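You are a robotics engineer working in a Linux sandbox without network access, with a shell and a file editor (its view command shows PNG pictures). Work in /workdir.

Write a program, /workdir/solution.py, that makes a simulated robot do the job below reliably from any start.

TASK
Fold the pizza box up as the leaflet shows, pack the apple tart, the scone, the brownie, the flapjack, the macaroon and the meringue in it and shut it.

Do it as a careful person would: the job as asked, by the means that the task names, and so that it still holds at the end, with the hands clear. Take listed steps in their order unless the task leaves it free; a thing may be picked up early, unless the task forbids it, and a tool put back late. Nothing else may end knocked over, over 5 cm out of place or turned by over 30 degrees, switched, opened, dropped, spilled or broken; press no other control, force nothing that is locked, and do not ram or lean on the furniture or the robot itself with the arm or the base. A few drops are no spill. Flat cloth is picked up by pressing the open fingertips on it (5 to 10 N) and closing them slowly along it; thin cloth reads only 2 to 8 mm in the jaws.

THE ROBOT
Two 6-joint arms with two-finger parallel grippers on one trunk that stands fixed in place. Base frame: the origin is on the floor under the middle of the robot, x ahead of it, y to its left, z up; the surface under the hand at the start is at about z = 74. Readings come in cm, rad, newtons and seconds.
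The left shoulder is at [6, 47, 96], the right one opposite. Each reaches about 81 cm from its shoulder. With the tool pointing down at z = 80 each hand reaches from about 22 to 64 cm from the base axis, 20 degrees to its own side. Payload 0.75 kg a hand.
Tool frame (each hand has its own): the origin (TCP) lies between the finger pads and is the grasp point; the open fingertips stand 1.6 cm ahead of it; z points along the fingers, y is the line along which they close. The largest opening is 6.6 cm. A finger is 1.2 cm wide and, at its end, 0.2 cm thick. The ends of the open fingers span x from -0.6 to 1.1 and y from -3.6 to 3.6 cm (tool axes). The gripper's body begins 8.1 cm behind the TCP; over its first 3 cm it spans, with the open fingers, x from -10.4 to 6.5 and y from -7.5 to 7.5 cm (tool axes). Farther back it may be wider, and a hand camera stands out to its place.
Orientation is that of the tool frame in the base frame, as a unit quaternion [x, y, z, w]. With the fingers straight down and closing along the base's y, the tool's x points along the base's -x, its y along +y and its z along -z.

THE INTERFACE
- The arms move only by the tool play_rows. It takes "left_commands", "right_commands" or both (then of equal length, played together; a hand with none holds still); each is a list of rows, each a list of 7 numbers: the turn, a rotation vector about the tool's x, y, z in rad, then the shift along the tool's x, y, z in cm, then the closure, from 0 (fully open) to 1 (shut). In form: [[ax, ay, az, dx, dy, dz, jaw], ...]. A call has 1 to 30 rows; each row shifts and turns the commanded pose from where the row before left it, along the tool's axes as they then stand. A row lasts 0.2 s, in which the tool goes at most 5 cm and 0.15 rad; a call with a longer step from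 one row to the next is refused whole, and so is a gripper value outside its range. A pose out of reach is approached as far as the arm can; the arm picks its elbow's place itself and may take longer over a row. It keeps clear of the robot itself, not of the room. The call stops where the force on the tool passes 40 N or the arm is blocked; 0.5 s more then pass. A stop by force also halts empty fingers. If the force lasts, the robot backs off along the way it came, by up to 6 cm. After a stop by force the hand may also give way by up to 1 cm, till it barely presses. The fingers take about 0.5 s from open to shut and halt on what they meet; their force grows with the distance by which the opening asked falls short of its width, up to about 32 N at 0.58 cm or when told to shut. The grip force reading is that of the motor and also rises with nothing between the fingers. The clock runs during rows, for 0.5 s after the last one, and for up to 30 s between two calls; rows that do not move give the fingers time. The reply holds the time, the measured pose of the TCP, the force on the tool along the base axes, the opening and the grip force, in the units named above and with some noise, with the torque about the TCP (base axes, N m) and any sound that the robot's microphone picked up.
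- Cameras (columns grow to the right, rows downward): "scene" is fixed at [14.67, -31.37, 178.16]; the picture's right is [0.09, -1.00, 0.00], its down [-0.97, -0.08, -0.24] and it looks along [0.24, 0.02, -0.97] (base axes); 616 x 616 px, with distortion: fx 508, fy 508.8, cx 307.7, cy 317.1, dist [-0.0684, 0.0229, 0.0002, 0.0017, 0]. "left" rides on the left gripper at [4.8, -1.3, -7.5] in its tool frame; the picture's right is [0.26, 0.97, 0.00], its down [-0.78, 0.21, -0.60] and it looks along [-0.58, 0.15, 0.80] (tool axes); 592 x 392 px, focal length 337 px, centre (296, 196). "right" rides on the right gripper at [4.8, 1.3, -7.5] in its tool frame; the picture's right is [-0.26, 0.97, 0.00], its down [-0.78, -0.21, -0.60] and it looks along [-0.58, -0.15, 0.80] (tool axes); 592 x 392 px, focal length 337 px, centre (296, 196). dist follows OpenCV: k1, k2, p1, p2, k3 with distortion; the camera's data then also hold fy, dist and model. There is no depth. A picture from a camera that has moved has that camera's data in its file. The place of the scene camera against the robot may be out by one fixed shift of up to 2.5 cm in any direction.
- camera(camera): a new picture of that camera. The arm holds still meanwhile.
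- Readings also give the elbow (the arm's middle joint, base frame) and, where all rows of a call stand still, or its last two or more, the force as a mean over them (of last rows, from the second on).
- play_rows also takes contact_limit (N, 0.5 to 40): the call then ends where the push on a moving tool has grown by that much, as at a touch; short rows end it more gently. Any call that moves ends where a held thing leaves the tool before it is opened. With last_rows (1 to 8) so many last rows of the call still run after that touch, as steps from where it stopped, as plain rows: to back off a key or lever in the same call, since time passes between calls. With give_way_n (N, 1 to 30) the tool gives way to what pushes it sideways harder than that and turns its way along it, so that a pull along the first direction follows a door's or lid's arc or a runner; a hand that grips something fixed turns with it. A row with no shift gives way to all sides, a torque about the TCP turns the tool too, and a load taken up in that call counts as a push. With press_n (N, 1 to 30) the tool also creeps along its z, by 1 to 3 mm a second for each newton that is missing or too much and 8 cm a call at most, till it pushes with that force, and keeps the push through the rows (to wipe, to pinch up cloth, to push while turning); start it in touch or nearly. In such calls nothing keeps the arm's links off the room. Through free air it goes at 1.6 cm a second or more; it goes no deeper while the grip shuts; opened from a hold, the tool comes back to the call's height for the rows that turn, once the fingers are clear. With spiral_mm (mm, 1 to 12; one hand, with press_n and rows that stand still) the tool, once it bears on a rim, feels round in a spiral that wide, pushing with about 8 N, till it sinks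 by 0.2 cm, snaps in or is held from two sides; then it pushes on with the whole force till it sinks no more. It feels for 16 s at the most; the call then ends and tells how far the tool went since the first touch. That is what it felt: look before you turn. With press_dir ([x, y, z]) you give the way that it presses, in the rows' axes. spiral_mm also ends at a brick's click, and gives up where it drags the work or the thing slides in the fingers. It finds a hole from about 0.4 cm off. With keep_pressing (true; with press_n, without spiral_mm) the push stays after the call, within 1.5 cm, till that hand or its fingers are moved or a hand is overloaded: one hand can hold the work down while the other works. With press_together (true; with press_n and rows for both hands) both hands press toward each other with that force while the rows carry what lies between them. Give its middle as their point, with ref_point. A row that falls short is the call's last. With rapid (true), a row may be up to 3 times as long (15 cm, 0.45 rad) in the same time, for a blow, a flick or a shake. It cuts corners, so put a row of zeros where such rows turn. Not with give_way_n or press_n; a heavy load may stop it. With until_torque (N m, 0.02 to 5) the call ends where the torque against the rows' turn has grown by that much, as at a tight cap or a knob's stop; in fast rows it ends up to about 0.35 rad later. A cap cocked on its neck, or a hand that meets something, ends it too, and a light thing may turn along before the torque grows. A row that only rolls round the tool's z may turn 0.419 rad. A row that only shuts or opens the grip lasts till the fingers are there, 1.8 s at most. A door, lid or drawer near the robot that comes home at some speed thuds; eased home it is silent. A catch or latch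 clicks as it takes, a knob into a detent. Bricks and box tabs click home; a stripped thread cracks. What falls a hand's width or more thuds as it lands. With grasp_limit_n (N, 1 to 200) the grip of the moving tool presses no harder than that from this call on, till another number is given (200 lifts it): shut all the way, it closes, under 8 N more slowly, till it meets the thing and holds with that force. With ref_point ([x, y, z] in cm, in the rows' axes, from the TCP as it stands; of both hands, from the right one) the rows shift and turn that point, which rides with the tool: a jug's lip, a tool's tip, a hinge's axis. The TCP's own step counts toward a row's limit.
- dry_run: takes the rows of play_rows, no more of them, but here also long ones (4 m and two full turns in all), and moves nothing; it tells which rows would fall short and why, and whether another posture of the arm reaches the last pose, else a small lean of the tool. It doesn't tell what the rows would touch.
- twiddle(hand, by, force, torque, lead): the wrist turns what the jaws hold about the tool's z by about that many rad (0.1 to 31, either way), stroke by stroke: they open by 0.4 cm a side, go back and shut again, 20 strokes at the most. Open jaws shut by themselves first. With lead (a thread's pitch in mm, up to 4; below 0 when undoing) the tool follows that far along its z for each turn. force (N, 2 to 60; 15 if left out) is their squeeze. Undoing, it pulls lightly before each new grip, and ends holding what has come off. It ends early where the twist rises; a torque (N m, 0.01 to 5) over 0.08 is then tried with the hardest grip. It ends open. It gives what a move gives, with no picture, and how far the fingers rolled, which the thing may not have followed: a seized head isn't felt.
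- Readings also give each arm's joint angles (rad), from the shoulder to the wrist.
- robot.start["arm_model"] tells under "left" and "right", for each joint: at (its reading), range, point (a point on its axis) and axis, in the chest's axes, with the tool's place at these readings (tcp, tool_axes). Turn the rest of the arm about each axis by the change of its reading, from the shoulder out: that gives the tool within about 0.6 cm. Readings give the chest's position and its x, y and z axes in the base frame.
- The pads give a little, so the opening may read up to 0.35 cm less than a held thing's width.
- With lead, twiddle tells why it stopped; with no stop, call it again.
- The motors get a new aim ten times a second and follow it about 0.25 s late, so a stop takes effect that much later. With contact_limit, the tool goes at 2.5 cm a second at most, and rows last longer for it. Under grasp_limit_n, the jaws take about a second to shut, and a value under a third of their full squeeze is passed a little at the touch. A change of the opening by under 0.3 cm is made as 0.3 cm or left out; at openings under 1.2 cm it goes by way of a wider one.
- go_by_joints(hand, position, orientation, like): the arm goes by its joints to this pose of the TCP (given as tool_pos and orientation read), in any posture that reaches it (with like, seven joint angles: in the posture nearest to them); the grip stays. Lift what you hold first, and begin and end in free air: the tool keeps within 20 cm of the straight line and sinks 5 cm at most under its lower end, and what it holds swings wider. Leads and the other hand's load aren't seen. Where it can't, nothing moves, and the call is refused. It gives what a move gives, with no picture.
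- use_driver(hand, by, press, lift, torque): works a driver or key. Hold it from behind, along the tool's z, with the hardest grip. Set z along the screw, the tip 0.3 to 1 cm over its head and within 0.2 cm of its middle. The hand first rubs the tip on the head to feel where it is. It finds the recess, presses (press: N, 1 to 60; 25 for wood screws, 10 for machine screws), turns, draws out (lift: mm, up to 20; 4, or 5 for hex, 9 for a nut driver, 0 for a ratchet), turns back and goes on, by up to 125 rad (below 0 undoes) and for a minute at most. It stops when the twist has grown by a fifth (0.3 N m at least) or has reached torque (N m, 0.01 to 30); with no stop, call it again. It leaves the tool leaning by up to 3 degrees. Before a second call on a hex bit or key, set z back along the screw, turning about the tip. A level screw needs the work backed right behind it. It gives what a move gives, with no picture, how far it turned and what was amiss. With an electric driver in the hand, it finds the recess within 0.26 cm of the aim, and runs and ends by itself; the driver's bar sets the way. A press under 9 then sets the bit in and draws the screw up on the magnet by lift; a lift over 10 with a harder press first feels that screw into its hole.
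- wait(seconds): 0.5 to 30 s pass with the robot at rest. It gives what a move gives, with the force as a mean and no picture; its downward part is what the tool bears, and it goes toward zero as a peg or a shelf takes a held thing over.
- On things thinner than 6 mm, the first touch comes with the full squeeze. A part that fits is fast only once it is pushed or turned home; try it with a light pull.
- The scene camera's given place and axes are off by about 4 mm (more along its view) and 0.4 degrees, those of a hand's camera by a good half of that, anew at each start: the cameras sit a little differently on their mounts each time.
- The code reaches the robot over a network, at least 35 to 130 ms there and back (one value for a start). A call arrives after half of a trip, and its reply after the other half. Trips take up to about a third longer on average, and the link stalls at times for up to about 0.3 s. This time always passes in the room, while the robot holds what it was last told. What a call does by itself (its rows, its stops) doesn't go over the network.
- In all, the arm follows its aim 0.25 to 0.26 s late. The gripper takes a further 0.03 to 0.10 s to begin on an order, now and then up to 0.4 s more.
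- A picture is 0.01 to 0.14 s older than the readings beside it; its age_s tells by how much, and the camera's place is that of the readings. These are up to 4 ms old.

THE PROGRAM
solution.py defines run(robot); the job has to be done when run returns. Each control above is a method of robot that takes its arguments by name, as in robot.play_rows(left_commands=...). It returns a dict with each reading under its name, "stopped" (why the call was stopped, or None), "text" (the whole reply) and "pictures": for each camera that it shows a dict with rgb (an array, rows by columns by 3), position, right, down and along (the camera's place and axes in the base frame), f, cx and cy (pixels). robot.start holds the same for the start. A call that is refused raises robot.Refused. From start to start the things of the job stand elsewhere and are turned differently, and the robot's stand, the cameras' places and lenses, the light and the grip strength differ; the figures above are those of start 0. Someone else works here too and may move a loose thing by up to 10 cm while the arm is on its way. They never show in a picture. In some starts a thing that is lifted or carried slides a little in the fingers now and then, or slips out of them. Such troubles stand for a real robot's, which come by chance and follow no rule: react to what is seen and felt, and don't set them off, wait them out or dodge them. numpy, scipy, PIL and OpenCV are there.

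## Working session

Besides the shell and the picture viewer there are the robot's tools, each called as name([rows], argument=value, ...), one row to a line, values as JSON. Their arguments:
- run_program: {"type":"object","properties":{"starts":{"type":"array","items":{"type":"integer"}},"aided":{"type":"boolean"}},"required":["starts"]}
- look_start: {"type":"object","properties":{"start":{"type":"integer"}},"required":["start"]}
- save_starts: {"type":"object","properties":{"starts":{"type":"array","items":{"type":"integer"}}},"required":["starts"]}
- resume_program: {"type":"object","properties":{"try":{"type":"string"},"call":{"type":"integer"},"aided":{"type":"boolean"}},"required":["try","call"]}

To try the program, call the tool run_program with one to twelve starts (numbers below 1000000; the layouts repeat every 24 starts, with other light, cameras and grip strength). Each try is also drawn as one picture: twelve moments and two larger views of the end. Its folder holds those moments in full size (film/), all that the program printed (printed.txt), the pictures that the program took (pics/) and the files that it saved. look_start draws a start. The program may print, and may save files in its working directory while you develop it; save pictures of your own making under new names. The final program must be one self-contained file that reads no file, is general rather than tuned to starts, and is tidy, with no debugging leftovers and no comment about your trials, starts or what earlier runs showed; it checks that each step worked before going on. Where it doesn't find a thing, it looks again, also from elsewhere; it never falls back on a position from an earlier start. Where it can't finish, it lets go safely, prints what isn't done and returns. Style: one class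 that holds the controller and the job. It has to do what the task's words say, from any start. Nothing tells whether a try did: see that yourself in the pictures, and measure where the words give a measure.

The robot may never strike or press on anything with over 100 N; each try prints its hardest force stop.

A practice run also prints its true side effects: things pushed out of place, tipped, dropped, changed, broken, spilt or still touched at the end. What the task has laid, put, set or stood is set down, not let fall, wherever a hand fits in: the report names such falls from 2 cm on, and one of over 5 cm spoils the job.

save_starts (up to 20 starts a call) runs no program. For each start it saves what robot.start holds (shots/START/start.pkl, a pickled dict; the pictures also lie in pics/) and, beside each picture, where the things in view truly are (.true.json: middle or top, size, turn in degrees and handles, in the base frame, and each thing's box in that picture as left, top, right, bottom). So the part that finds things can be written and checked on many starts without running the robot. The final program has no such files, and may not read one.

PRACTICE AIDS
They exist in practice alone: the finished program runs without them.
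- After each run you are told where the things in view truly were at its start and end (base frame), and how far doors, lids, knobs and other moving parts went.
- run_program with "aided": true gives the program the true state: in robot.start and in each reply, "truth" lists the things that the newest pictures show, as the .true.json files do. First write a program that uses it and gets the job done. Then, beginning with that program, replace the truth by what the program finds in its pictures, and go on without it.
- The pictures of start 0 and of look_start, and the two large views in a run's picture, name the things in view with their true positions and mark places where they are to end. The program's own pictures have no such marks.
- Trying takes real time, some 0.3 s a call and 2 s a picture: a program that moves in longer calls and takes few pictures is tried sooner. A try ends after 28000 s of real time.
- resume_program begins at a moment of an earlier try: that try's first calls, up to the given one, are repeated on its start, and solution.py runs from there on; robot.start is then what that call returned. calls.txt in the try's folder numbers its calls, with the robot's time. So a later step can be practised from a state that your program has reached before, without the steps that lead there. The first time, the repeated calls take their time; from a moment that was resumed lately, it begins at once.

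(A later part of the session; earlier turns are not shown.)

```bash
cd /workdir; cat src/e_pack.py src/f_lid.py src/run.py
```

```text
    # ---------------------------------------------------------------- seeing the pastries

    def tone_map(self, view, near, radius, height, cell):
        """The picture laid flat at a height, as the logarithms of brightness, red / green and green / blue."""
        steps = np.arange(-round(radius / cell), round(radius / cell) + 1) * cell
        ground = near + np.stack([*np.meshgrid(steps, steps, indexing="ij"), np.full((len(steps),) * 2, height)], axis=-1)
        red, green, blue = np.moveaxis(sample(view.colours, view.pixels(ground)), -1, 0)
        tones = np.dstack([(red + green + blue) / 3, red - green, green - blue])
        tones[(ground[..., 0] < 22) | (ground[..., 0] > 71) | ((ground - view.place) @ view.axes[:, 2] < 1)] = math.nan
        return cv2.GaussianBlur(tones, (3, 3), 0.7)

    def table_tone(self, view):
        tones = self.tone_map(view, vec(46, -15, TABLE), 45, 0, 0.5).reshape(-1, 3)
        tones = tones[tones[:, 0] > np.nanpercentile(tones[:, 0], 90) - 0.6]
        warmth = tones[:, 1] + tones[:, 2]
        return np.median(tones[warmth < np.percentile(warmth, 20) + 0.12], axis=0) * (0, 1, 1)

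    def match_pastry(self, view, table, kind, near, radius, cell, yaws):
        """The pastry within radius of a place that fits the picture best, by its outline and its colour."""
        tones, margin = self.tone_map(view, near, radius + 3.6, kind.rim_height, cell), round(3.6 / cell)
        size = len(tones) - 2 * margin
        slopes = np.nan_to_num(np.gradient(tones / np.float32((1.0, 0.4, 0.45)), cell, axis=(0, 1)))
        edges = [np.tanh(np.linalg.norm(slopes[0] * cosd(out) + slopes[1] * sind(out), axis=-1) / 0.6) for out in range(0, 180, 15)]
        edges = [cv2.GaussianBlur(edge - 0.5 * edges[number - 6], (0, 0), 0.1 / cell) for number, edge in enumerate(edges)]

        def mean_at(points):
            return np.mean([layer[x:x + size, y:y + size] for layer, point in points
                            for x, y in [np.round(point[:2] / cell).astype(int) + margin]], axis=0)

        rim, smooth = Pastry(kind._replace(round=True), near).rim(), cv2.blur(np.nan_to_num(tones - table), (3, 3))
        seen = mean_at((smooth, point * part) for point, _ in rim[::2] for part in (0.3, 0.65))
        seen[..., 0] -= mean_at((smooth[..., 0], 3.4 * unit(point)) for point, _ in rim)
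        tint = vec(0, *kind.colour[1:])
        gap, way = seen - kind.colour, unit(tint)
        misfit = (gap[..., 0] / 0.3) ** 2 + (gap @ way / (0.06 + 0.2 * tint @ way)) ** 2 + (gap @ np.cross(X, way) / (0.05 + 0.07 * tint @ way)) ** 2
        found = []
        for yaw in yaws:
            scores = mean_at((edges[round(out / 15) % 12], point) for point, out in Pastry(kind, near, yaw).rim()) / (1 + (misfit / 7) ** 2)
            best = np.unravel_index(scores.argmax(), scores.shape)
            found.append(Pastry(kind, near + vec(*np.subtract(best, size // 2) * cell, 0), yaw, float(scores.max())))
        return max(found, key=lambda pastry: pastry.score)

    def spot_pastry(self, view, name, near, radius):
        """What looks most like the named pastry in a picture, within radius of a place."""
        kind, table = KINDS[name], self.table_tone(view)
        rough = self.match_pastry(view, table, kind, near, radius, 0.2, (0,) if kind.round else range(0, 180, 10))
        best = self.match_pastry(view, table, kind, rough.spot, 0.5, 0.07, (0,) if kind.round else rough.yaw + np.arange(-8, 9, 2))
        return best._replace(score=rough.score)

    def survey(self):
        """Finds the loose pastries: with the scene camera and, where that leaves a doubt, with the right hand's."""
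        def views():
            yield self.find_box(self.yaw + np.arange(-45, 46, 3))[0]
            for focus in (vec(x, y, TABLE) for y in (0, -18, -40) for x in (54, 36)):
                roll = turn(UP, heading(focus - shoulder("right")))
                tries = (self.view_of(focus, roll @ turn(Y, -lean) @ DOWN, "right", 24) for lean in (-12, 0, 12, 24))
                yield from itertools.islice(filter(None, tries), 1)

        seen, found = [], {}
        for view in views():
            seen += [(name, self.spot_pastry(view, name, vec(46, -22, TABLE), 42)) for name in KINDS]
            found = {}
            for name, pastry in sorted(seen, key=lambda one: -one[1].score):
                if (name not in found and pastry.score > (0.62 if name in self.packed else 0.38)
                        and all(other.distance(pastry.spot) > 0.5 for other in found.values())):
                    found[name] = pastry
            if all(name in self.packed or name in found and found[name].score > 0.55 for name in KINDS):
                break
        self.loose = {name: pastry for name, pastry in found.items() if np.abs(self.on_box(pastry.spot)).max() > 9}
        self.packed = {name: self.on_box(found[name].spot) if name in found else self.packed[name]
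                       for name in {*found, *self.packed} - {*self.loose}}

    def sight_pastries(self, view, hand, count):
        """The pastries' rims in the picture of an arm that has been measured by only so many others."""
        points, pixels, normals = [], [], []
        for name, known in self.loose.items():
            seen = self.spot_pastry(view, name, known.spot, 6 if count < 2 else 2.5)
            rim = np.array([point for point, _ in known.rim()]) + known.kind.rim_height * UP
            if seen.score > 0.58:
                middle = view.pixels(seen.spot + rim.mean(0))
                points += [self.on_box(known.spot + point) for point in rim]
                pixels += list(view.pixels(seen.spot + rim))
                normals += [unit(pixel - middle) / 3 for pixel in view.pixels(seen.spot + rim)]
        return Fit((), {}, float(len(points) > 24), *map(np.array, (points, pixels, normals)))

    # ---------------------------------------------------------------- packing

    def grasp_axes(self, jaw, tilt):
        """The hand's axes with the jaws closing along the heading jaw and the fingers tilted about that line."""
        return turn(UP, jaw - 90) @ turn(Y, -tilt) @ DOWN

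    def grasp_place(self, spot, axes):
        """The TCP's place for a pastry that stands at spot, with the fingertips' lowest corner just over its foot."""
        height = max(0.6 * axes[2, 0], -1.1 * axes[2, 0]) - TIP * axes[2, 2] + 0.4
        return vec(*(spot - axes[:, 2] * (1.0 - height) / axes[2, 2] - 0.25 * axes[:, 0])[:2], spot[2] + height)

    def reachable(self, place, axes, hand):
        """Whether the arm gets there, and 7 cm higher, without being stretched out or near a joint's stop."""
        postures = [self.posture(place + UP * up, axes, hand) for up in (0, 7)]
        return all(joint_margin(q) > 0.1 and q[2] > 0.42 and q[4] > 0.25 for q in postures)

    def best_grasp(self, name, hands, tilts):
        """The cheapest way to take a loose pastry with room for the fingers, or None."""
        pastry, found = self.loose[name], []
        ways = ([(jaw, pastry.kind.width) for jaw in range(-180, 180, 15)] if pastry.kind.round else
                [(pastry.yaw + quarter, pastry.kind.width if quarter % 180 else pastry.kind.length) for quarter in (0, 90, 180, 270)])
        for hand, (jaw, width) in itertools.product(hands, ways):
            for tilt in tilts:
                axes = self.grasp_axes(jaw, tilt)
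                if self.reachable(self.grasp_place(pastry.spot, axes), axes, hand):
                    fingers = [pastry.spot + axes @ vec(0, side * min(OPEN, width + 2) / 2, -back) for side in (-1, 1) for back in (0, 3)]
                    room = min([self.loose[other].distance(finger) for other in self.loose if other != name for finger in fingers] + [2.0])
                    askew = abs(wrap(jaw - 90 - heading(pastry.spot - shoulder(hand))))
                    found.append(Grasp(tilt + 20 * (2 - room) ** 2 + askew / 15 + 12 * (width > 5) + 4 * (hand == "left"), hand, jaw, tilt, width))
                    break
        return min(found, default=None)

    def holds(self, grasp):
        return abs(self.opening(grasp.hand) - grasp.width + 0.2) < 0.9

    def pick(self, name, grasp):
        """Takes a pastry gently, after a close look at it; tells whether it is in the jaws."""
        hand, pastry, wide = grasp.hand, self.loose[name], min(OPEN, grasp.width + 2.1)
        axes = self.grasp_axes(grasp.jaw, grasp.tilt)
        self.park("left" if hand == "right" else "right")
        self.travel(self.grasp_place(pastry.spot, axes) + axes @ vec(2.2, 0, -7), axes, hand, opening=OPEN, floor=9)
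        self.pause(0.5)
        seen = self.spot_pastry(self.view(hand), name, pastry.spot, 2.4)
        self.tell(f'close look {name} {seen.score:.2f} {seen.spot - pastry.spot}', hand)
        if seen.score < 0.38 or np.linalg.norm(seen.spot - pastry.spot) > 2:
            return False
        axes = turn(UP, 0 if pastry.kind.round else np.clip(wrap(seen.yaw - pastry.yaw, 90), -12, 12)) @ axes
        trust = np.interp(grasp.tilt, (20, 40), (0.65, 0.4)) if np.linalg.norm(seen.spot - pastry.spot) < 1.4 else 1
        place = self.grasp_place(pastry.spot + trust * (seen.spot - pastry.spot), axes)
        self.settle(place + 3 * UP, axes, hand, opening=wide)
        for above in (0.6, 0):
            self.move(aim(place + above * UP, axes), hand=hand, step=1.0)
        self.tell('astride', hand)
        self.grip(0, hand, grasp_limit_n=3)
        self.tell('gripped', hand)
        return self.holds(grasp)

    def carry(self, grasp, spot, jaw):
        """Carries the held pastry low over the table and sets it down at a spot; tells whether it got there."""
        hand, (start, start_axes) = grasp.hand, self.pose(grasp.hand)
        axes = self.grasp_axes(jaw, grasp.tilt)
        place = self.grasp_place(spot, axes)
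        place[2] = start[2] + spot[2] - TABLE
        stages = [(place, 3.2)]
        if spot[2] > TABLE:
            stages = [(self.centre + 19 * unit((start - self.centre) * (1, 1, 0)) + (start[2] - TABLE) * UP, 3.2), (place, 6.2)]
        for to, clear in stages:
            for _ in range(3):
                if not self.holds(grasp) or self.travel(to + clear * UP, axes, hand, floor=to[2] + clear - TABLE):
                    break
        self.tell('over', hand)
        there = self.holds(grasp) and np.linalg.norm((self.pose(hand)[0] - place)[:2]) < 1.5
        if there:
            self.move(aim(place + UP, axes), hand=hand, step=1.5)
            self.move(aim(place, axes), hand=hand, step=0.4)
            self.tell('down', hand)
            there = self.holds(grasp)
            self.grip(self.opening(hand) + 1.1, hand)
            self.shift(6.2 * UP, hand, step=1.5)
        return there

    def free_place(self, places, taken, wanted):
        """The first of the places that is as far as wanted from all taken ones, else the farthest."""
        return max(places, key=lambda place: min([wanted] + [math.dist(place[:2], other[:2]) for other in taken]))

    def fetch(self, name):
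        """Puts a pastry in the box or, if it lies too far off for that, nearer to it; tells whether all went as meant."""
        near = self.best_grasp(name, ["right"], range(0, 16, 3))
        grasp = near if near and near.cost < 45 else self.best_grasp(name, HANDS, range(15, 46, 3))
        if grasp is None:
            raise Unfinished(f"the {name} is out of reach")
        if not self.pick(name, grasp):
            return False
        pastry = self.loose.pop(name)
        if grasp.hand == "right" and grasp.tilt <= 15:
            cell = self.free_place([*CELLS, *itertools.product(range(-6, 7), range(-5, 6))], self.packed.values(), 5.3)
            done = self.carry(grasp, self.at(*cell, CARD), self.yaw - 90)
            self.packed.update({name: vec(*cell, 0)} if done else {})
            return done

        def facing(spot):
            return heading(spot - shoulder(grasp.hand)) + 90

        spots = [spot for spot in (vec(x, y, TABLE) for x in (36, 31, 40, 44, 48) for y in (-2, -6, 2))
                 for axes in [self.grasp_axes(facing(spot), grasp.tilt)] if self.reachable(self.grasp_place(spot, axes), axes, grasp.hand)]
        spot = self.free_place(spots or [pastry.spot], [other.spot for other in self.loose.values()], 9)
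        jaw = facing(spot)
        self.loose[name] = pastry._replace(spot=spot, yaw=pastry.yaw + jaw - grasp.jaw)
        return self.carry(grasp, spot, jaw)

    def put_down(self, hand):
        """Lowers what a hand may still hold to the table, opens the jaws and lifts the hand."""
        place, axes = self.pose(hand)
        if self.closure[hand] == 1 and self.opening(hand) > 2:
            self.move(aim(vec(*place[:2], self.grasp_place(vec(0, 0, TABLE + CARD), axes)[2]), axes), hand=hand, step=0.8, contact_limit=12)
        self.grip(min(OPEN, self.opening(hand) + 1.5), hand)
        self.shift(max(TABLE + 9 - self.pose(hand)[0][2], 0) * UP, hand, step=1.5)

    def pack(self):
        """Packs the pastries, those nearest to the right arm first."""
        self.survey()
        self.calibrate("left", 6, [self.on_box(pastry.spot)[:2] for pastry in self.loose.values()] or [(0, 0)], self.sight_pastries)
        for _ in range(24):
            name = min(self.loose, key=lambda name: np.linalg.norm(self.loose[name].spot - shoulder("right")), default=None)
            if name is None or not self.fetch(name):
                for hand in HANDS:
                    self.put_down(hand)
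                self.survey()
                if not self.loose:
                    break
        missing = [name for name in KINDS if name not in self.packed]
        if missing:
            raise Unfinished("not packed: " + ", ".join(missing))

    # ---------------------------------------------------------------- shutting the box

    def on_lid(self, wall, slope, along, inward=0.0, x=0.0):
        """The point that far along the lid and inward from it, with the back wall and the lid at these angles to the table."""
        return self.at(*(vec(x, 10.16, CARD / 2) + turn(X, wall) @ Y * 5.07 + turn(X, slope) @ vec(0, along, inward)))

    def lid_axes(self, roll):
        """A hand's axes across the lid's creases, with its wrist leaning toward the box's front by roll."""
        return turn(UP, self.yaw) @ turn(X, 180 + roll)

    def hold_box(self):
        """The left hand takes the near side and presses it down."""
        place, axes, *_ = self.finger_aim(self.at(9.65, -4.3, 3.2), self.grasp_axes(self.yaw + 180, 45), 0, 2.3)
        self.travel(place + 4 * UP, axes, "left", opening=2.3, floor=11)
        self.settle(place + 3 * UP, axes, "left")
        self.move(aim(place, axes), hand="left", step=1.0)
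        self.tell('astride', 'left')
        self.grip(0, "left", grasp_limit_n=200)
        self.move(aim(*self.goal["left"][:2], 0, 5), hand="left", loaded=True)
        self.tell('held', 'left')

    def let_box_go(self):
        self.move(aim(*self.goal["left"][:2]), hand="left", loaded=True)
        self.grip(2.2, "left")
        self.shift(UP - 9 * self.pose("left")[1][:, 2], "left", step=1.5)

    def lift_lid(self):
        """Creases the back wall by lifting the lid by its flap, and leaves it half raised."""
        def holding(slope, lag=0.0, opening=0.0, radius=1.8, pull=0.0):
            axes = self.lid_axes(slope + self.angles["flap"] - 90 - lag)
            return self.finger_aim(self.on_lid(0.9 * slope, slope, 19.37, x=-2) - radius * axes[:, 2], axes @ turn(Y, -24), 0, opening,
                                   turn(UP, self.yaw) @ turn(X, slope) @ Y * pull)

        start = self.angles["back wall"] + self.angles["lid"]
        self.travel(*holding(start, 0, 4, 5)[:2], opening=4, floor=self.headroom())
        self.move(holding(start, 0, 4), step=1.5)
        self.tell('astride')
        self.grip(0, grasp_limit_n=200)
        self.tell('gripped')
        for chunk in np.array_split(np.linspace(start, 100, 31)[1:], 3):
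            self.persist(*(holding(slope, np.interp(slope, (0, 20, 70, 100), (0, 8, 12, 24)), pull=np.interp(slope, (10, 30), (0, 1.5)))
                           for slope in chunk))
            self.tell(f'lift {chunk[-1]:.0f}')
        self.pause(2)
        self.persist(*(holding(slope, np.interp(slope, (55, 96), (-15, 20))) for slope in range(96, 44, -3)))
        self.tell('back')
        self.move(*[holding(45, 0, 3)] * 2, holding(45, 0, 3, 7), loaded=True, step=1.5)
        self.tell('off')
        self.angles["back wall"] = max(start, 30.0)

    def lower_lid(self):
        """Pushes the lid over from behind, and keeps it down with its flap just over the front wall."""
        def behind(slope, along=16.5, clear=0.0):
            return self.finger_aim(self.on_lid(min(np.interp(slope, (30, 110), (30, 90)), slope), slope, along, -0.35 - clear),
                                   self.lid_axes(-np.interp(slope, (30, 60, 110, 165), (50, 42, 30, 0))), 0, 0)

        start = min(self.angles["back wall"] + self.angles["lid"] - 6, 140)
        place, axes, *_ = behind(start, 24, 2.5)
        self.travel(place + 8 * UP, axes, opening=0, floor=self.headroom() + 4)
        self.move(behind(start, 24, 2.5), behind(start, clear=2.5), step=1.5, grasp_limit_n=200)
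        self.tell('behind')
        if self.closure["left"] == 1:
            self.move(*map(behind, np.linspace(start, 112, 22)), loaded=True)
            self.tell('push 112')
            self.let_box_go()
            start = 112
        self.move(*map(behind, np.linspace(start, 152, 9)), loaded=True, step=1.0)
        self.tell('push 152')
        self.move(self.finger_aim(self.on_lid(90, 153, 10, -0.3), self.lid_axes(-35), 0, 0), loaded=True, step=1.0)
        self.tell('slid')

    def tuck_flap(self):
        """The left hand's fingers bend the flap under the lid and bring both down, while the right hand backs the box."""
        def astride(slope, ahead, clear=0.0):
            axes = self.lid_axes(slope - 141)
            return self.finger_aim(self.on_lid(90, slope, 16.7 + ahead, 1.07) - clear * axes[:, 2], axes, 0, 3.9)

        def backing(behind, height):
            return self.finger_aim(self.at(0, 10.16 + behind, height), self.lid_axes(-35), 0, 0)

        self.travel(*astride(152, 4.6, 2.5)[:2], "left", opening=3.9, floor=14)
        self.move(astride(152, 2.6, 1), astride(158, 2.4), hand="left", step=1.0)
        self.tell('block', 'left')
        self.move(backing(3, 8.2), backing(1.5, 4), step=2)
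        self.settle(*backing(0.3, 4)[:2])
        self.tell('backstop')
        for slope, ahead in ((158, 1.2), (159, 0.5), (160, 0), (164, 0), (167, 0), (170, 0), (172.5, 0)):
            self.move(astride(slope, ahead), hand="left", loaded=True, step=0.6)
            self.tell(f'tuck {slope}', 'left')
        upper = self.fingertip(-1, "left")
        self.move(*(self.finger_aim(upper, self.lid_axes(roll), -1, opening) for roll, opening in ((24, 4.4), (18, 5.0))),
                  hand="left", loaded=True, step=0.6)
        self.tell('rolled', 'left')
        self.shift(self.lid_axes(18) @ vec(0, 0.8, -3.5), "left", step=0.6)
        self.tell('withdrawn', 'left')
        self.move(backing(2.5, 11), step=1.5)
        self.park("left")

    def press_lid(self):
        def pressing(height, push=0.0):
            return self.finger_aim(self.at(0, -7, height), self.lid_axes(-20), 0, 0, push)

        self.travel(*pressing(11)[:2], opening=0, floor=12)
        self.move(pressing(8), step=1.0)
        self.move(pressing(5.4), pressing(5.1, 5), loaded=True, step=0.5)
        self.tell('pressed')
        self.move(pressing(12), loaded=True, step=1.0)
        self.tell('off')

    def shut_box(self):
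        """Folds the back wall up and the lid down, with the wings and the flap inside."""
        self.look_along("right side", {})
        self.move_box("right side", *LID_PLACE, within=1.5)
        self.look(0, 8, 180)
        self.park("right")
        self.calibrate("left", 5, ((0, 0), (8, -6), (0, -8), (8, 6), (-6, -6)), self.sight_box)
        self.park("left")
        for _ in range(7):
            slope = self.angles["back wall"] + self.angles["lid"]
            if slope > 174:
                return
            if slope < 100 and self.closure["left"] < 1:
                self.hold_box()
            if slope < 20:
                self.lift_lid()
                self.look(0, 22, 180, {"back wall": (3, 54), "flap": (45, 96)}, height=24)
                continue
            if slope < 165:
                self.lower_lid()
                self.tuck_flap()
            self.press_lid()
            self.angles.update({"back wall": 89.0, "lid": 91.0, "flap": 88.0})
            self.look(0, -3, 180, {"lid": (30, 96)}, height=26)
        raise Unfinished("the lid does not stay shut")

    # ---------------------------------------------------------------- the job

    def run(self):
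        steps = {"finding the blank": self.take_bearings, "folding the box": self.fold_box,
                 "packing the pastries": self.pack, "shutting the box": self.shut_box}
        for number, step in enumerate(steps.values()):
            try:
                step()
            except (Unfinished, self.robot.Refused) as trouble:
                print(f"Not done: {', '.join([*steps][number:])}: {trouble}.")
                break
        else:
            print("The box is folded, packed and shut.")
        for hand in HANDS:
            try:
                self.put_down(hand)
                self.park(hand)
            except (Unfinished, self.robot.Refused) as trouble:
                print(f"The {hand} hand is not clear of the work: {trouble}.")


def run(robot):
    PizzaBoxJob(robot).run()
```

```bash
cd /workdir; cat src/dev.py; cat tmp/e.py; cat dev/V.py; ls dev runs | tail -80
```

```text
# ======================================================= development harness
import pickle, base64, time, re
np.set_printoptions(precision=2, suppress=True, linewidth=220)
LOG=open('log.txt','w')
def log(*a):
    print(*a,file=LOG); LOG.flush()
class Spy:
    def __init__(s, robot, n):
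        s.r=robot; s.start=robot.start; s.Refused=robot.Refused; s.n=n; s.truth={}; s.fresh=[]; s.note(robot.start)
    def note(s, r):
        if r.get('truth'):
            s.fresh=[t['name'] for t in r['truth']]
            for t in r['truth']: s.truth[t['name']]=t
        return r
    def __getattr__(s, k):
        def f(**kw):
            r=getattr(s.r,k)(**kw); s.n+=1
            if r.get('stopped'): log(f'  [{s.n}] STOP', r['stopped'].replace('stopped in ','').replace(' (right hand)','')[:70])
            for l in r['text'].split('\n'):
                if 'out of reach' in l or 'sound' in l or 'hear' in l or 'click' in l or 'thud' in l: log(f'  [{s.n}] !!', l[:200])
            return s.note(r)
        return f
SHORT={'right side':'Rs','left side':'Ls','front wall':'Fw','wall top':'Wt','inner wall':'Iw','right front ear':'Rfe','left front ear':'Lfe','right back ear':'Rbe','left back ear':'Lbe','back wall':'Bw','lid':'Lid','right wing':'Rw','left wing':'Lw','flap':'Fl'}
def own(k): return k[10:].replace('lid ','')
class Dev(PizzaBoxJob):
    gauge=None; cheat=True; nlook=0; origin=np.zeros(3)
    def raw_box(s):
        T=s.robot.truth; b=T['pizza box']; c=vec(*b['centre'][:2],TABLE); yaw=b['yaw']
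        P={'right side':(9.65,0),'left side':(-9.65,0),'front wall':(0,-10.17),'back wall':(0,10.16)}
        pr=[(vec(*P[k],0),vec(*T['pizza box '+k]['pivot'][:2],TABLE)) for k in P if 'pizza box '+k in s.robot.fresh]+[(vec(0,0,0),c)]
        if len(pr)>2:
            a=np.array([p[0] for p in pr]); w=np.array([p[1] for p in pr]); a0,w0=a.mean(0),w.mean(0); a=a-a0; w=w-w0
            yaw=math.degrees(math.atan2((a[:,0]*w[:,1]-a[:,1]*w[:,0]).sum(),(a[:,:2]*w[:,:2]).sum())); c=w0-turn(UP,yaw)@a0
        return c,yaw
    def to_mine(s,p):
        if s.gauge is None: return p
        return s.gauge[0]+turn(UP,s.gauge[2])@(p-s.gauge[1])
    def true_box(s):
        c,yaw=s.raw_box(); return s.to_mine(c),yaw+(s.gauge[2] if s.gauge else 0)
    def set_gauge(s):
        if s.robot.truth:
            c,yaw=s.raw_box(); s.gauge=(s.centre.copy(),c,wrap(s.yaw-yaw)); log('gauge',s.centre-c,round(s.gauge[2],2))
    def true_angles(s):
        T=s.robot.truth; a={own(k):t['now'] for k,t in T.items() if 'now' in t and own(k) in SHORT}
        if 'pizza box lid' in s.robot.fresh and 'pizza box back wall' not in s.robot.fresh:
            c,yaw=s.raw_box(); p=turn(UP,-yaw)@(vec(*T['pizza box lid']['pivot'])-c); a['back wall']=math.degrees(math.atan2(p[2]-0.15,p[1]-10.16))
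        return a
    def fresh(s): return {own(k) for k in s.robot.fresh}|({'back wall'} if 'pizza box lid' in s.robot.fresh else set())
    def keep(s,view,**kw):
        s.nlook+=1
        img=cv2.imencode('.jpg',np.clip(np.exp(view.colours)-6+.5,0,255).astype(np.uint8),[cv2.IMWRITE_JPEG_QUALITY,97,cv2.IMWRITE_JPEG_SAMPLING_FACTOR,cv2.IMWRITE_JPEG_SAMPLING_FACTOR_444])[1]
        rec=dict(img=img,cam=tuple(view[1:]),before=(s.centre.copy(),s.yaw,dict(s.angles)),n=s.robot.n,**kw)
        if s.robot.truth: rec.update(box=s.true_box(),angles=s.true_angles(),fresh=s.fresh(),things={k:{**t,'centre':s.to_mine(vec(*t['centre']))} for k,t in s.robot.truth.items() if not k.startswith('pizza') and 'centre' in t})
        with open('looks.pkl','ab') as f: pickle.dump(rec,f)
    def accept(s,view,fit,focus,free):
        s.keep(view,focus=focus,free=dict(free),fit=(fit.pose,fit.angles,fit.quality))
        ok=super().accept(view,fit,focus,free); txt=''
        if s.robot.truth:
            c,yaw=s.true_box(); A=s.true_angles(); loc=turn(UP,-s.yaw)@(focus-s.centre); err=(fit.pose[1]+fit.pose[0]@loc-c-turn(UP,yaw)@loc)[:2]; dy=wrap(heading(fit.pose[0][:,0])-yaw)
            txt=f"err {err} {dy:.1f} "+' '.join(f"{SHORT[k]}={fit.angles[k]:.0f}/{A.get(k,0):.0f}{'' if k in s.fresh() else '?'}" for k in free)
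            s._bad=np.linalg.norm(err)>0.5 or abs(dy)>1.5 or not ok
        else: txt=f"box {fit.pose[1][0]:.1f},{fit.pose[1][1]:.1f},{heading(fit.pose[0][:,0])%360:.1f} "+' '.join(f"{SHORT[k]}={fit.angles[k]:.0f}" for k in free)
        log(f"{s.robot.n} LOOK{s.nlook} q {fit.quality:.2f} {txt}")
        s._looked=True; s._free=list(free)
        return ok or (s.cheat and bool(s.robot.truth))
    def adopt(s,fit):
        super().adopt(fit)
        if s.cheat and s.robot.truth and getattr(s,'_looked',False):
            A=s.true_angles()
            for k in s._free:
                if k not in s.fresh(): continue
                v=A[k]+(A['wall top']-s.angles['wall top'] if k=='inner wall' else 0)
                if abs(s.angles[k]-v)>7: log('   CHEAT',k,round(s.angles[k]),'->',round(v)); s.angles[k]=v
            if s._bad: log('   CHEAT pose'); s.centre,s.yaw=s.true_box()
        s._looked=False
    def tell(s,tag='',hand='right'):
        p,R=s.pose(hand); o=s.opening(hand); txt=''
        c,yaw=s.true_box() if s.robot.truth else (s.centre,s.yaw); B=turn(UP,yaw)
        tips=[B.T@(p+R@vec(0,k*o/2,TIP)-c)-s.origin for k in (-1,1)]
        txt=f"{np.round(tips[0],1)}{np.round(tips[1],1)}"
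        if s.robot.truth:
            b=s.robot.truth['pizza box']
            txt+=f" box {c[0]:.1f},{c[1]:.1f},{yaw%360:.1f}"+(f" z{b['centre'][2]} t{b['tilt']}" if b['tilt'] or b['centre'][2]>74.2 else '')+' '+' '.join(f"{SHORT[k]}={v:.0f}" for k,v in s.true_angles().items() if abs(v)>1.5 and k in s.fresh())
        r=s.reading
        log(re.sub(' +',' ',f"{s.robot.n} {tag}: op {o:.2f}/{r[hand+'_gripper_force']:.0f} F{np.round(s.force(hand)).astype(int)} M{np.round(r[hand+'_moment'],1)} {txt}").replace('[ ','['))
    def true_spot(s,n): return s.to_mine(vec(*s.robot.truth[n]['centre'][:2],TABLE))
    def view(s,camera):
        v=super().view(camera); s._cam=camera; return v
    def spot_pastry(s,view,name,near,radius):
        p=super().spot_pastry(view,name,near,radius)
        if getattr(s,'_kept',None) is not view: s._kept=view; s.keep(view,kind='pastry',camera=s._cam,name=name,near=near,radius=radius)
        if radius==2.4 and s.robot.truth: log(f'   close {name} {s._cam} score {p.score:.2f} err {(p.spot-s.true_spot(name))[:2]} yaw {wrap(p.yaw-s.robot.truth[name]["yaw"],90):.0f}')
        return p
    def survey(s):
        super().survey(); T=s.robot.truth
        log(s.robot.n,'survey',' '.join(f"{n[:4]} {p.score:.2f}"+(f" {np.linalg.norm(p.spot-s.true_spot(n)):.1f}" if T else f"{p.spot[:2]}") for n,p in s.loose.items()),'| packed',' '.join(f"{n[:4]}{np.round(p[:2],1)}" for n,p in s.packed.items()))
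    def carry(s,grasp,spot,jaw):
        r=super().carry(grasp,spot,jaw); n=s._name
        if s.robot.truth: t=s.robot.truth[n]; log(f"   carried {r} off {(s.true_spot(n)-spot)[:2]} z {t['foot_top_z'][0]} tilt {t['tilt']}")
        return r
    def pick(s,name,grasp):
        s._name=name; log('-- pick',name,s.loose[name].spot[:2],grasp.hand,f'cost {grasp.cost:.0f} jaw {grasp.jaw:.0f} tilt {grasp.tilt} t={s.reading["time"]:.0f}'); return super().pick(name,grasp)
    def calibrate(s,hand,*a):
        super().calibrate(hand,*a); log('errors',hand,np.round(s.errors[hand]/ARM_DOUBT,1))
    def take_bearings(s):
        super().take_bearings(); s.set_gauge()
    def mark(s,name):
        s.pause(0.5)
        st={k:v for k,v in s.__dict__.items() if k not in ('robot','reading') and not k.startswith('_')}
        st['mount']={h:tuple(m[1:]) for h,m in s.mount.items()}; st['loose']={n:tuple(p[1:]) for n,p in s.loose.items()}
        pickle.dump((s.robot.n,st,s.robot.truth),open(f'mark_{name}.pkl','wb')); log(f'== mark {name} at call {s.robot.n}, t={s.reading["time"]}')
def traced(name):
    f=getattr(PizzaBoxJob,name)
    def g(s,*a,**k):
        log('--',name,*[round(x,1) if isinstance(x,float) else x for x in a if not isinstance(x,np.ndarray)],f"t={s.reading['time']:.0f}"); return f(s,*a,**k)
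    setattr(Dev,name,g)
for _n in ('prise','fold_over','slide_box','swing_ear','crease_wall_top','roll_in','seat_front','find_box','hold_box','lift_lid','lower_lid','tuck_flap','press_lid'): traced(_n)
def marked(name):
    f=getattr(PizzaBoxJob,name)
    def g(s,*a,**k):
        r=f(s,*a,**k); s.mark(name+''.join('_'+x for x in a[:1])); return r
    setattr(Dev,name,g)
for _n in ('fold_sides','fold_ears','crease_front','lock_front'): marked(_n)
def make(robot):
    if not STATE: return Dev(Spy(robot,0))
    n,st,truth=pickle.loads(base64.b64decode(STATE)); spy=Spy(robot,n); spy.truth={**truth,**spy.truth}
    d=Dev.__new__(Dev); d.robot=spy; d.reading=robot.start; d.__dict__.update(st); d.mount={h:View(None,*m) for h,m in st['mount'].items()}; d.loose={n:Pastry(KINDS[n],*p) for n,p in st.get('loose',{}).items()}; d.packed=st.get('packed',{}); d.scene_pose=st.get('scene_pose',{}); return d
def steps(d,*names):
    import traceback
    try:
        for n in names: getattr(d,n)(); d.mark(n)
        log('ALL DONE')
    except Unfinished as e: log('UNFINISHED',e); print(e)
    except Exception: log('CRASH',traceback.format_exc()); print(traceback.format_exc()[-600:])
    for h in HANDS: d.put_down(h); d.park(h)
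    d.keep(d.view('scene'),kind='scene'); log('time',d.reading['time'])
def run(robot):
    steps(make(robot),'take_bearings','fold_box','pack','shut_box')
import sys,glob,json; sys.path.insert(0,'/workdir/dev')
exec(''.join(open(f).read() for f in sorted(glob.glob('/workdir/src/[a-z]_*.py'))))
from vis0 import load
from PIL import Image
np.set_printoptions(precision=2,suppress=True,linewidth=200)
J=PizzaBoxJob.__new__(PizzaBoxJob)
FLAT=dict.fromkeys(PANELS,0.0)
def box_truth(things):
    T={t['name']:t for t in things}; b=T['pizza box']; c=vec(*b['centre'][:2],TABLE); yaw=b['yaw']
    P={'right side':(9.65,0),'left side':(-9.65,0),'front wall':(0,-10.17),'back wall':(0,10.16)}
    if all(abs(t.get('now',0))<1 for t in things): P.update({'wall top':(0,-15.17),'inner wall':(0,-15.84),'right back ear':(12.22,9.82),'right front ear':(12.22,-9.82),'left back ear':(-12.22,9.82),'left front ear':(-12.22,-9.82)})
    pr=[(vec(*P[k],0),vec(*T['pizza box '+k]['pivot'][:2],TABLE)) for k in P if 'pizza box '+k in T]+[(vec(0,0,0),c)]
    if len(pr)>2:
        a=np.array([p[0] for p in pr]); w=np.array([p[1] for p in pr]); a0,w0=a.mean(0),w.mean(0); a=a-a0; w=w-w0
        yaw=math.degrees(math.atan2((a[:,0]*w[:,1]-a[:,1]*w[:,0]).sum(),(a[:,:2]*w[:,:2]).sum())); c=w0-turn(UP,yaw)@a0
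    return c,yaw
def tips_of(view,hand):
    m=mirror(hand); C=np.column_stack([unit(vec(-0.26*m,0.97,0)),unit(vec(-0.78,-0.21*m,-0.6)),unit(vec(-0.58,-0.15*m,0.8))])
    R=view.axes@np.linalg.inv(C); return view.place+R@(vec(0,0,TIP)-vec(4.8,1.3*m,-7.5))
def overlay(view,text='',s=1):
    im=np.clip(np.exp(view.colours)-6,0,255).astype(np.uint8); im=cv2.resize(im,None,fx=s,fy=s,interpolation=cv2.INTER_CUBIC)
    for p,n,t,c,m in zip(*J._debug[:5]):
        cv2.circle(im,tuple(np.round((p+.5)*s*16-8).astype(int).tolist()),20,(90,90,255) if not c else ((0,220,0) if t else (0,255,255)) if m else (255,0,0),-1,cv2.LINE_AA,4)
    for k,l in enumerate(text.split('\n')): cv2.putText(im,l,(4,im.shape[0]-6-14*k),0,0.42,(255,255,0),1)
    return im
def sheet(ims,cols,out='/workdir/tmp/m.png',s=1):
    h=max(i.shape[0] for i in ims); w=max(i.shape[1] for i in ims); M=np.zeros((h*-(-len(ims)//cols),w*cols,3),np.uint8)
    for k,i in enumerate(ims): M[k//cols*h:k//cols*h+i.shape[0],k%cols*w:k%cols*w+i.shape[1]]=i
    Image.fromarray(cv2.resize(M,None,fx=s,fy=s,interpolation=cv2.INTER_AREA)).save(out)
import pickle,time
def looks(run):
    out=[]
    for f in sorted(glob.glob(f'/workdir/runs/{run}*/looks.pkl')):
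        with open(f,'rb') as h:
            k=0
            while True:
                try: r=pickle.load(h)
                except EOFError: break
                k+=1; r['id']=f.split('/')[-2]+f'#{k}'; out.append(r)
    return out
def view_in(r): return View(np.log(cv2.imdecode(r['img'],1).astype(np.float32)+6),*r['cam'])
043_start9
044_start9
045_start9
046_start9
047_start9
048_start9
049_start9
050_start9
051_start9
052_start9
053_start9
054_start9
055_start9
056_start9
057_start9
058_start9
059_start9
060_start9
061_start9
062_start9
063_start9
064_start9
065_start9
066_start9
067_start9
068_start9
069_start9
070_start9
071_start9
072_start9
073_start9
074_start9
075_start9
076_start9
077_start9
078_start14
078_start21
078_start5
079_start12
079_start14
079_start21
079_start5
080_start16
080_start2
080_start5
081_start16
081_start2
082_start2
083_start16
083_start2
084_start2
085_start2
086_start2
087_start2
088_start2
089_start2
090_start25
090_start26
090_start31
090_start33
090_start34
090_start37
090_start38
090_start40
090_start43
090_start45
090_start46
090_start47
091_start48
091_start49
091_start50
091_start51
091_start52
091_start53
091_start54
091_start55
091_start56
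091_start57
091_start58
091_start59
```

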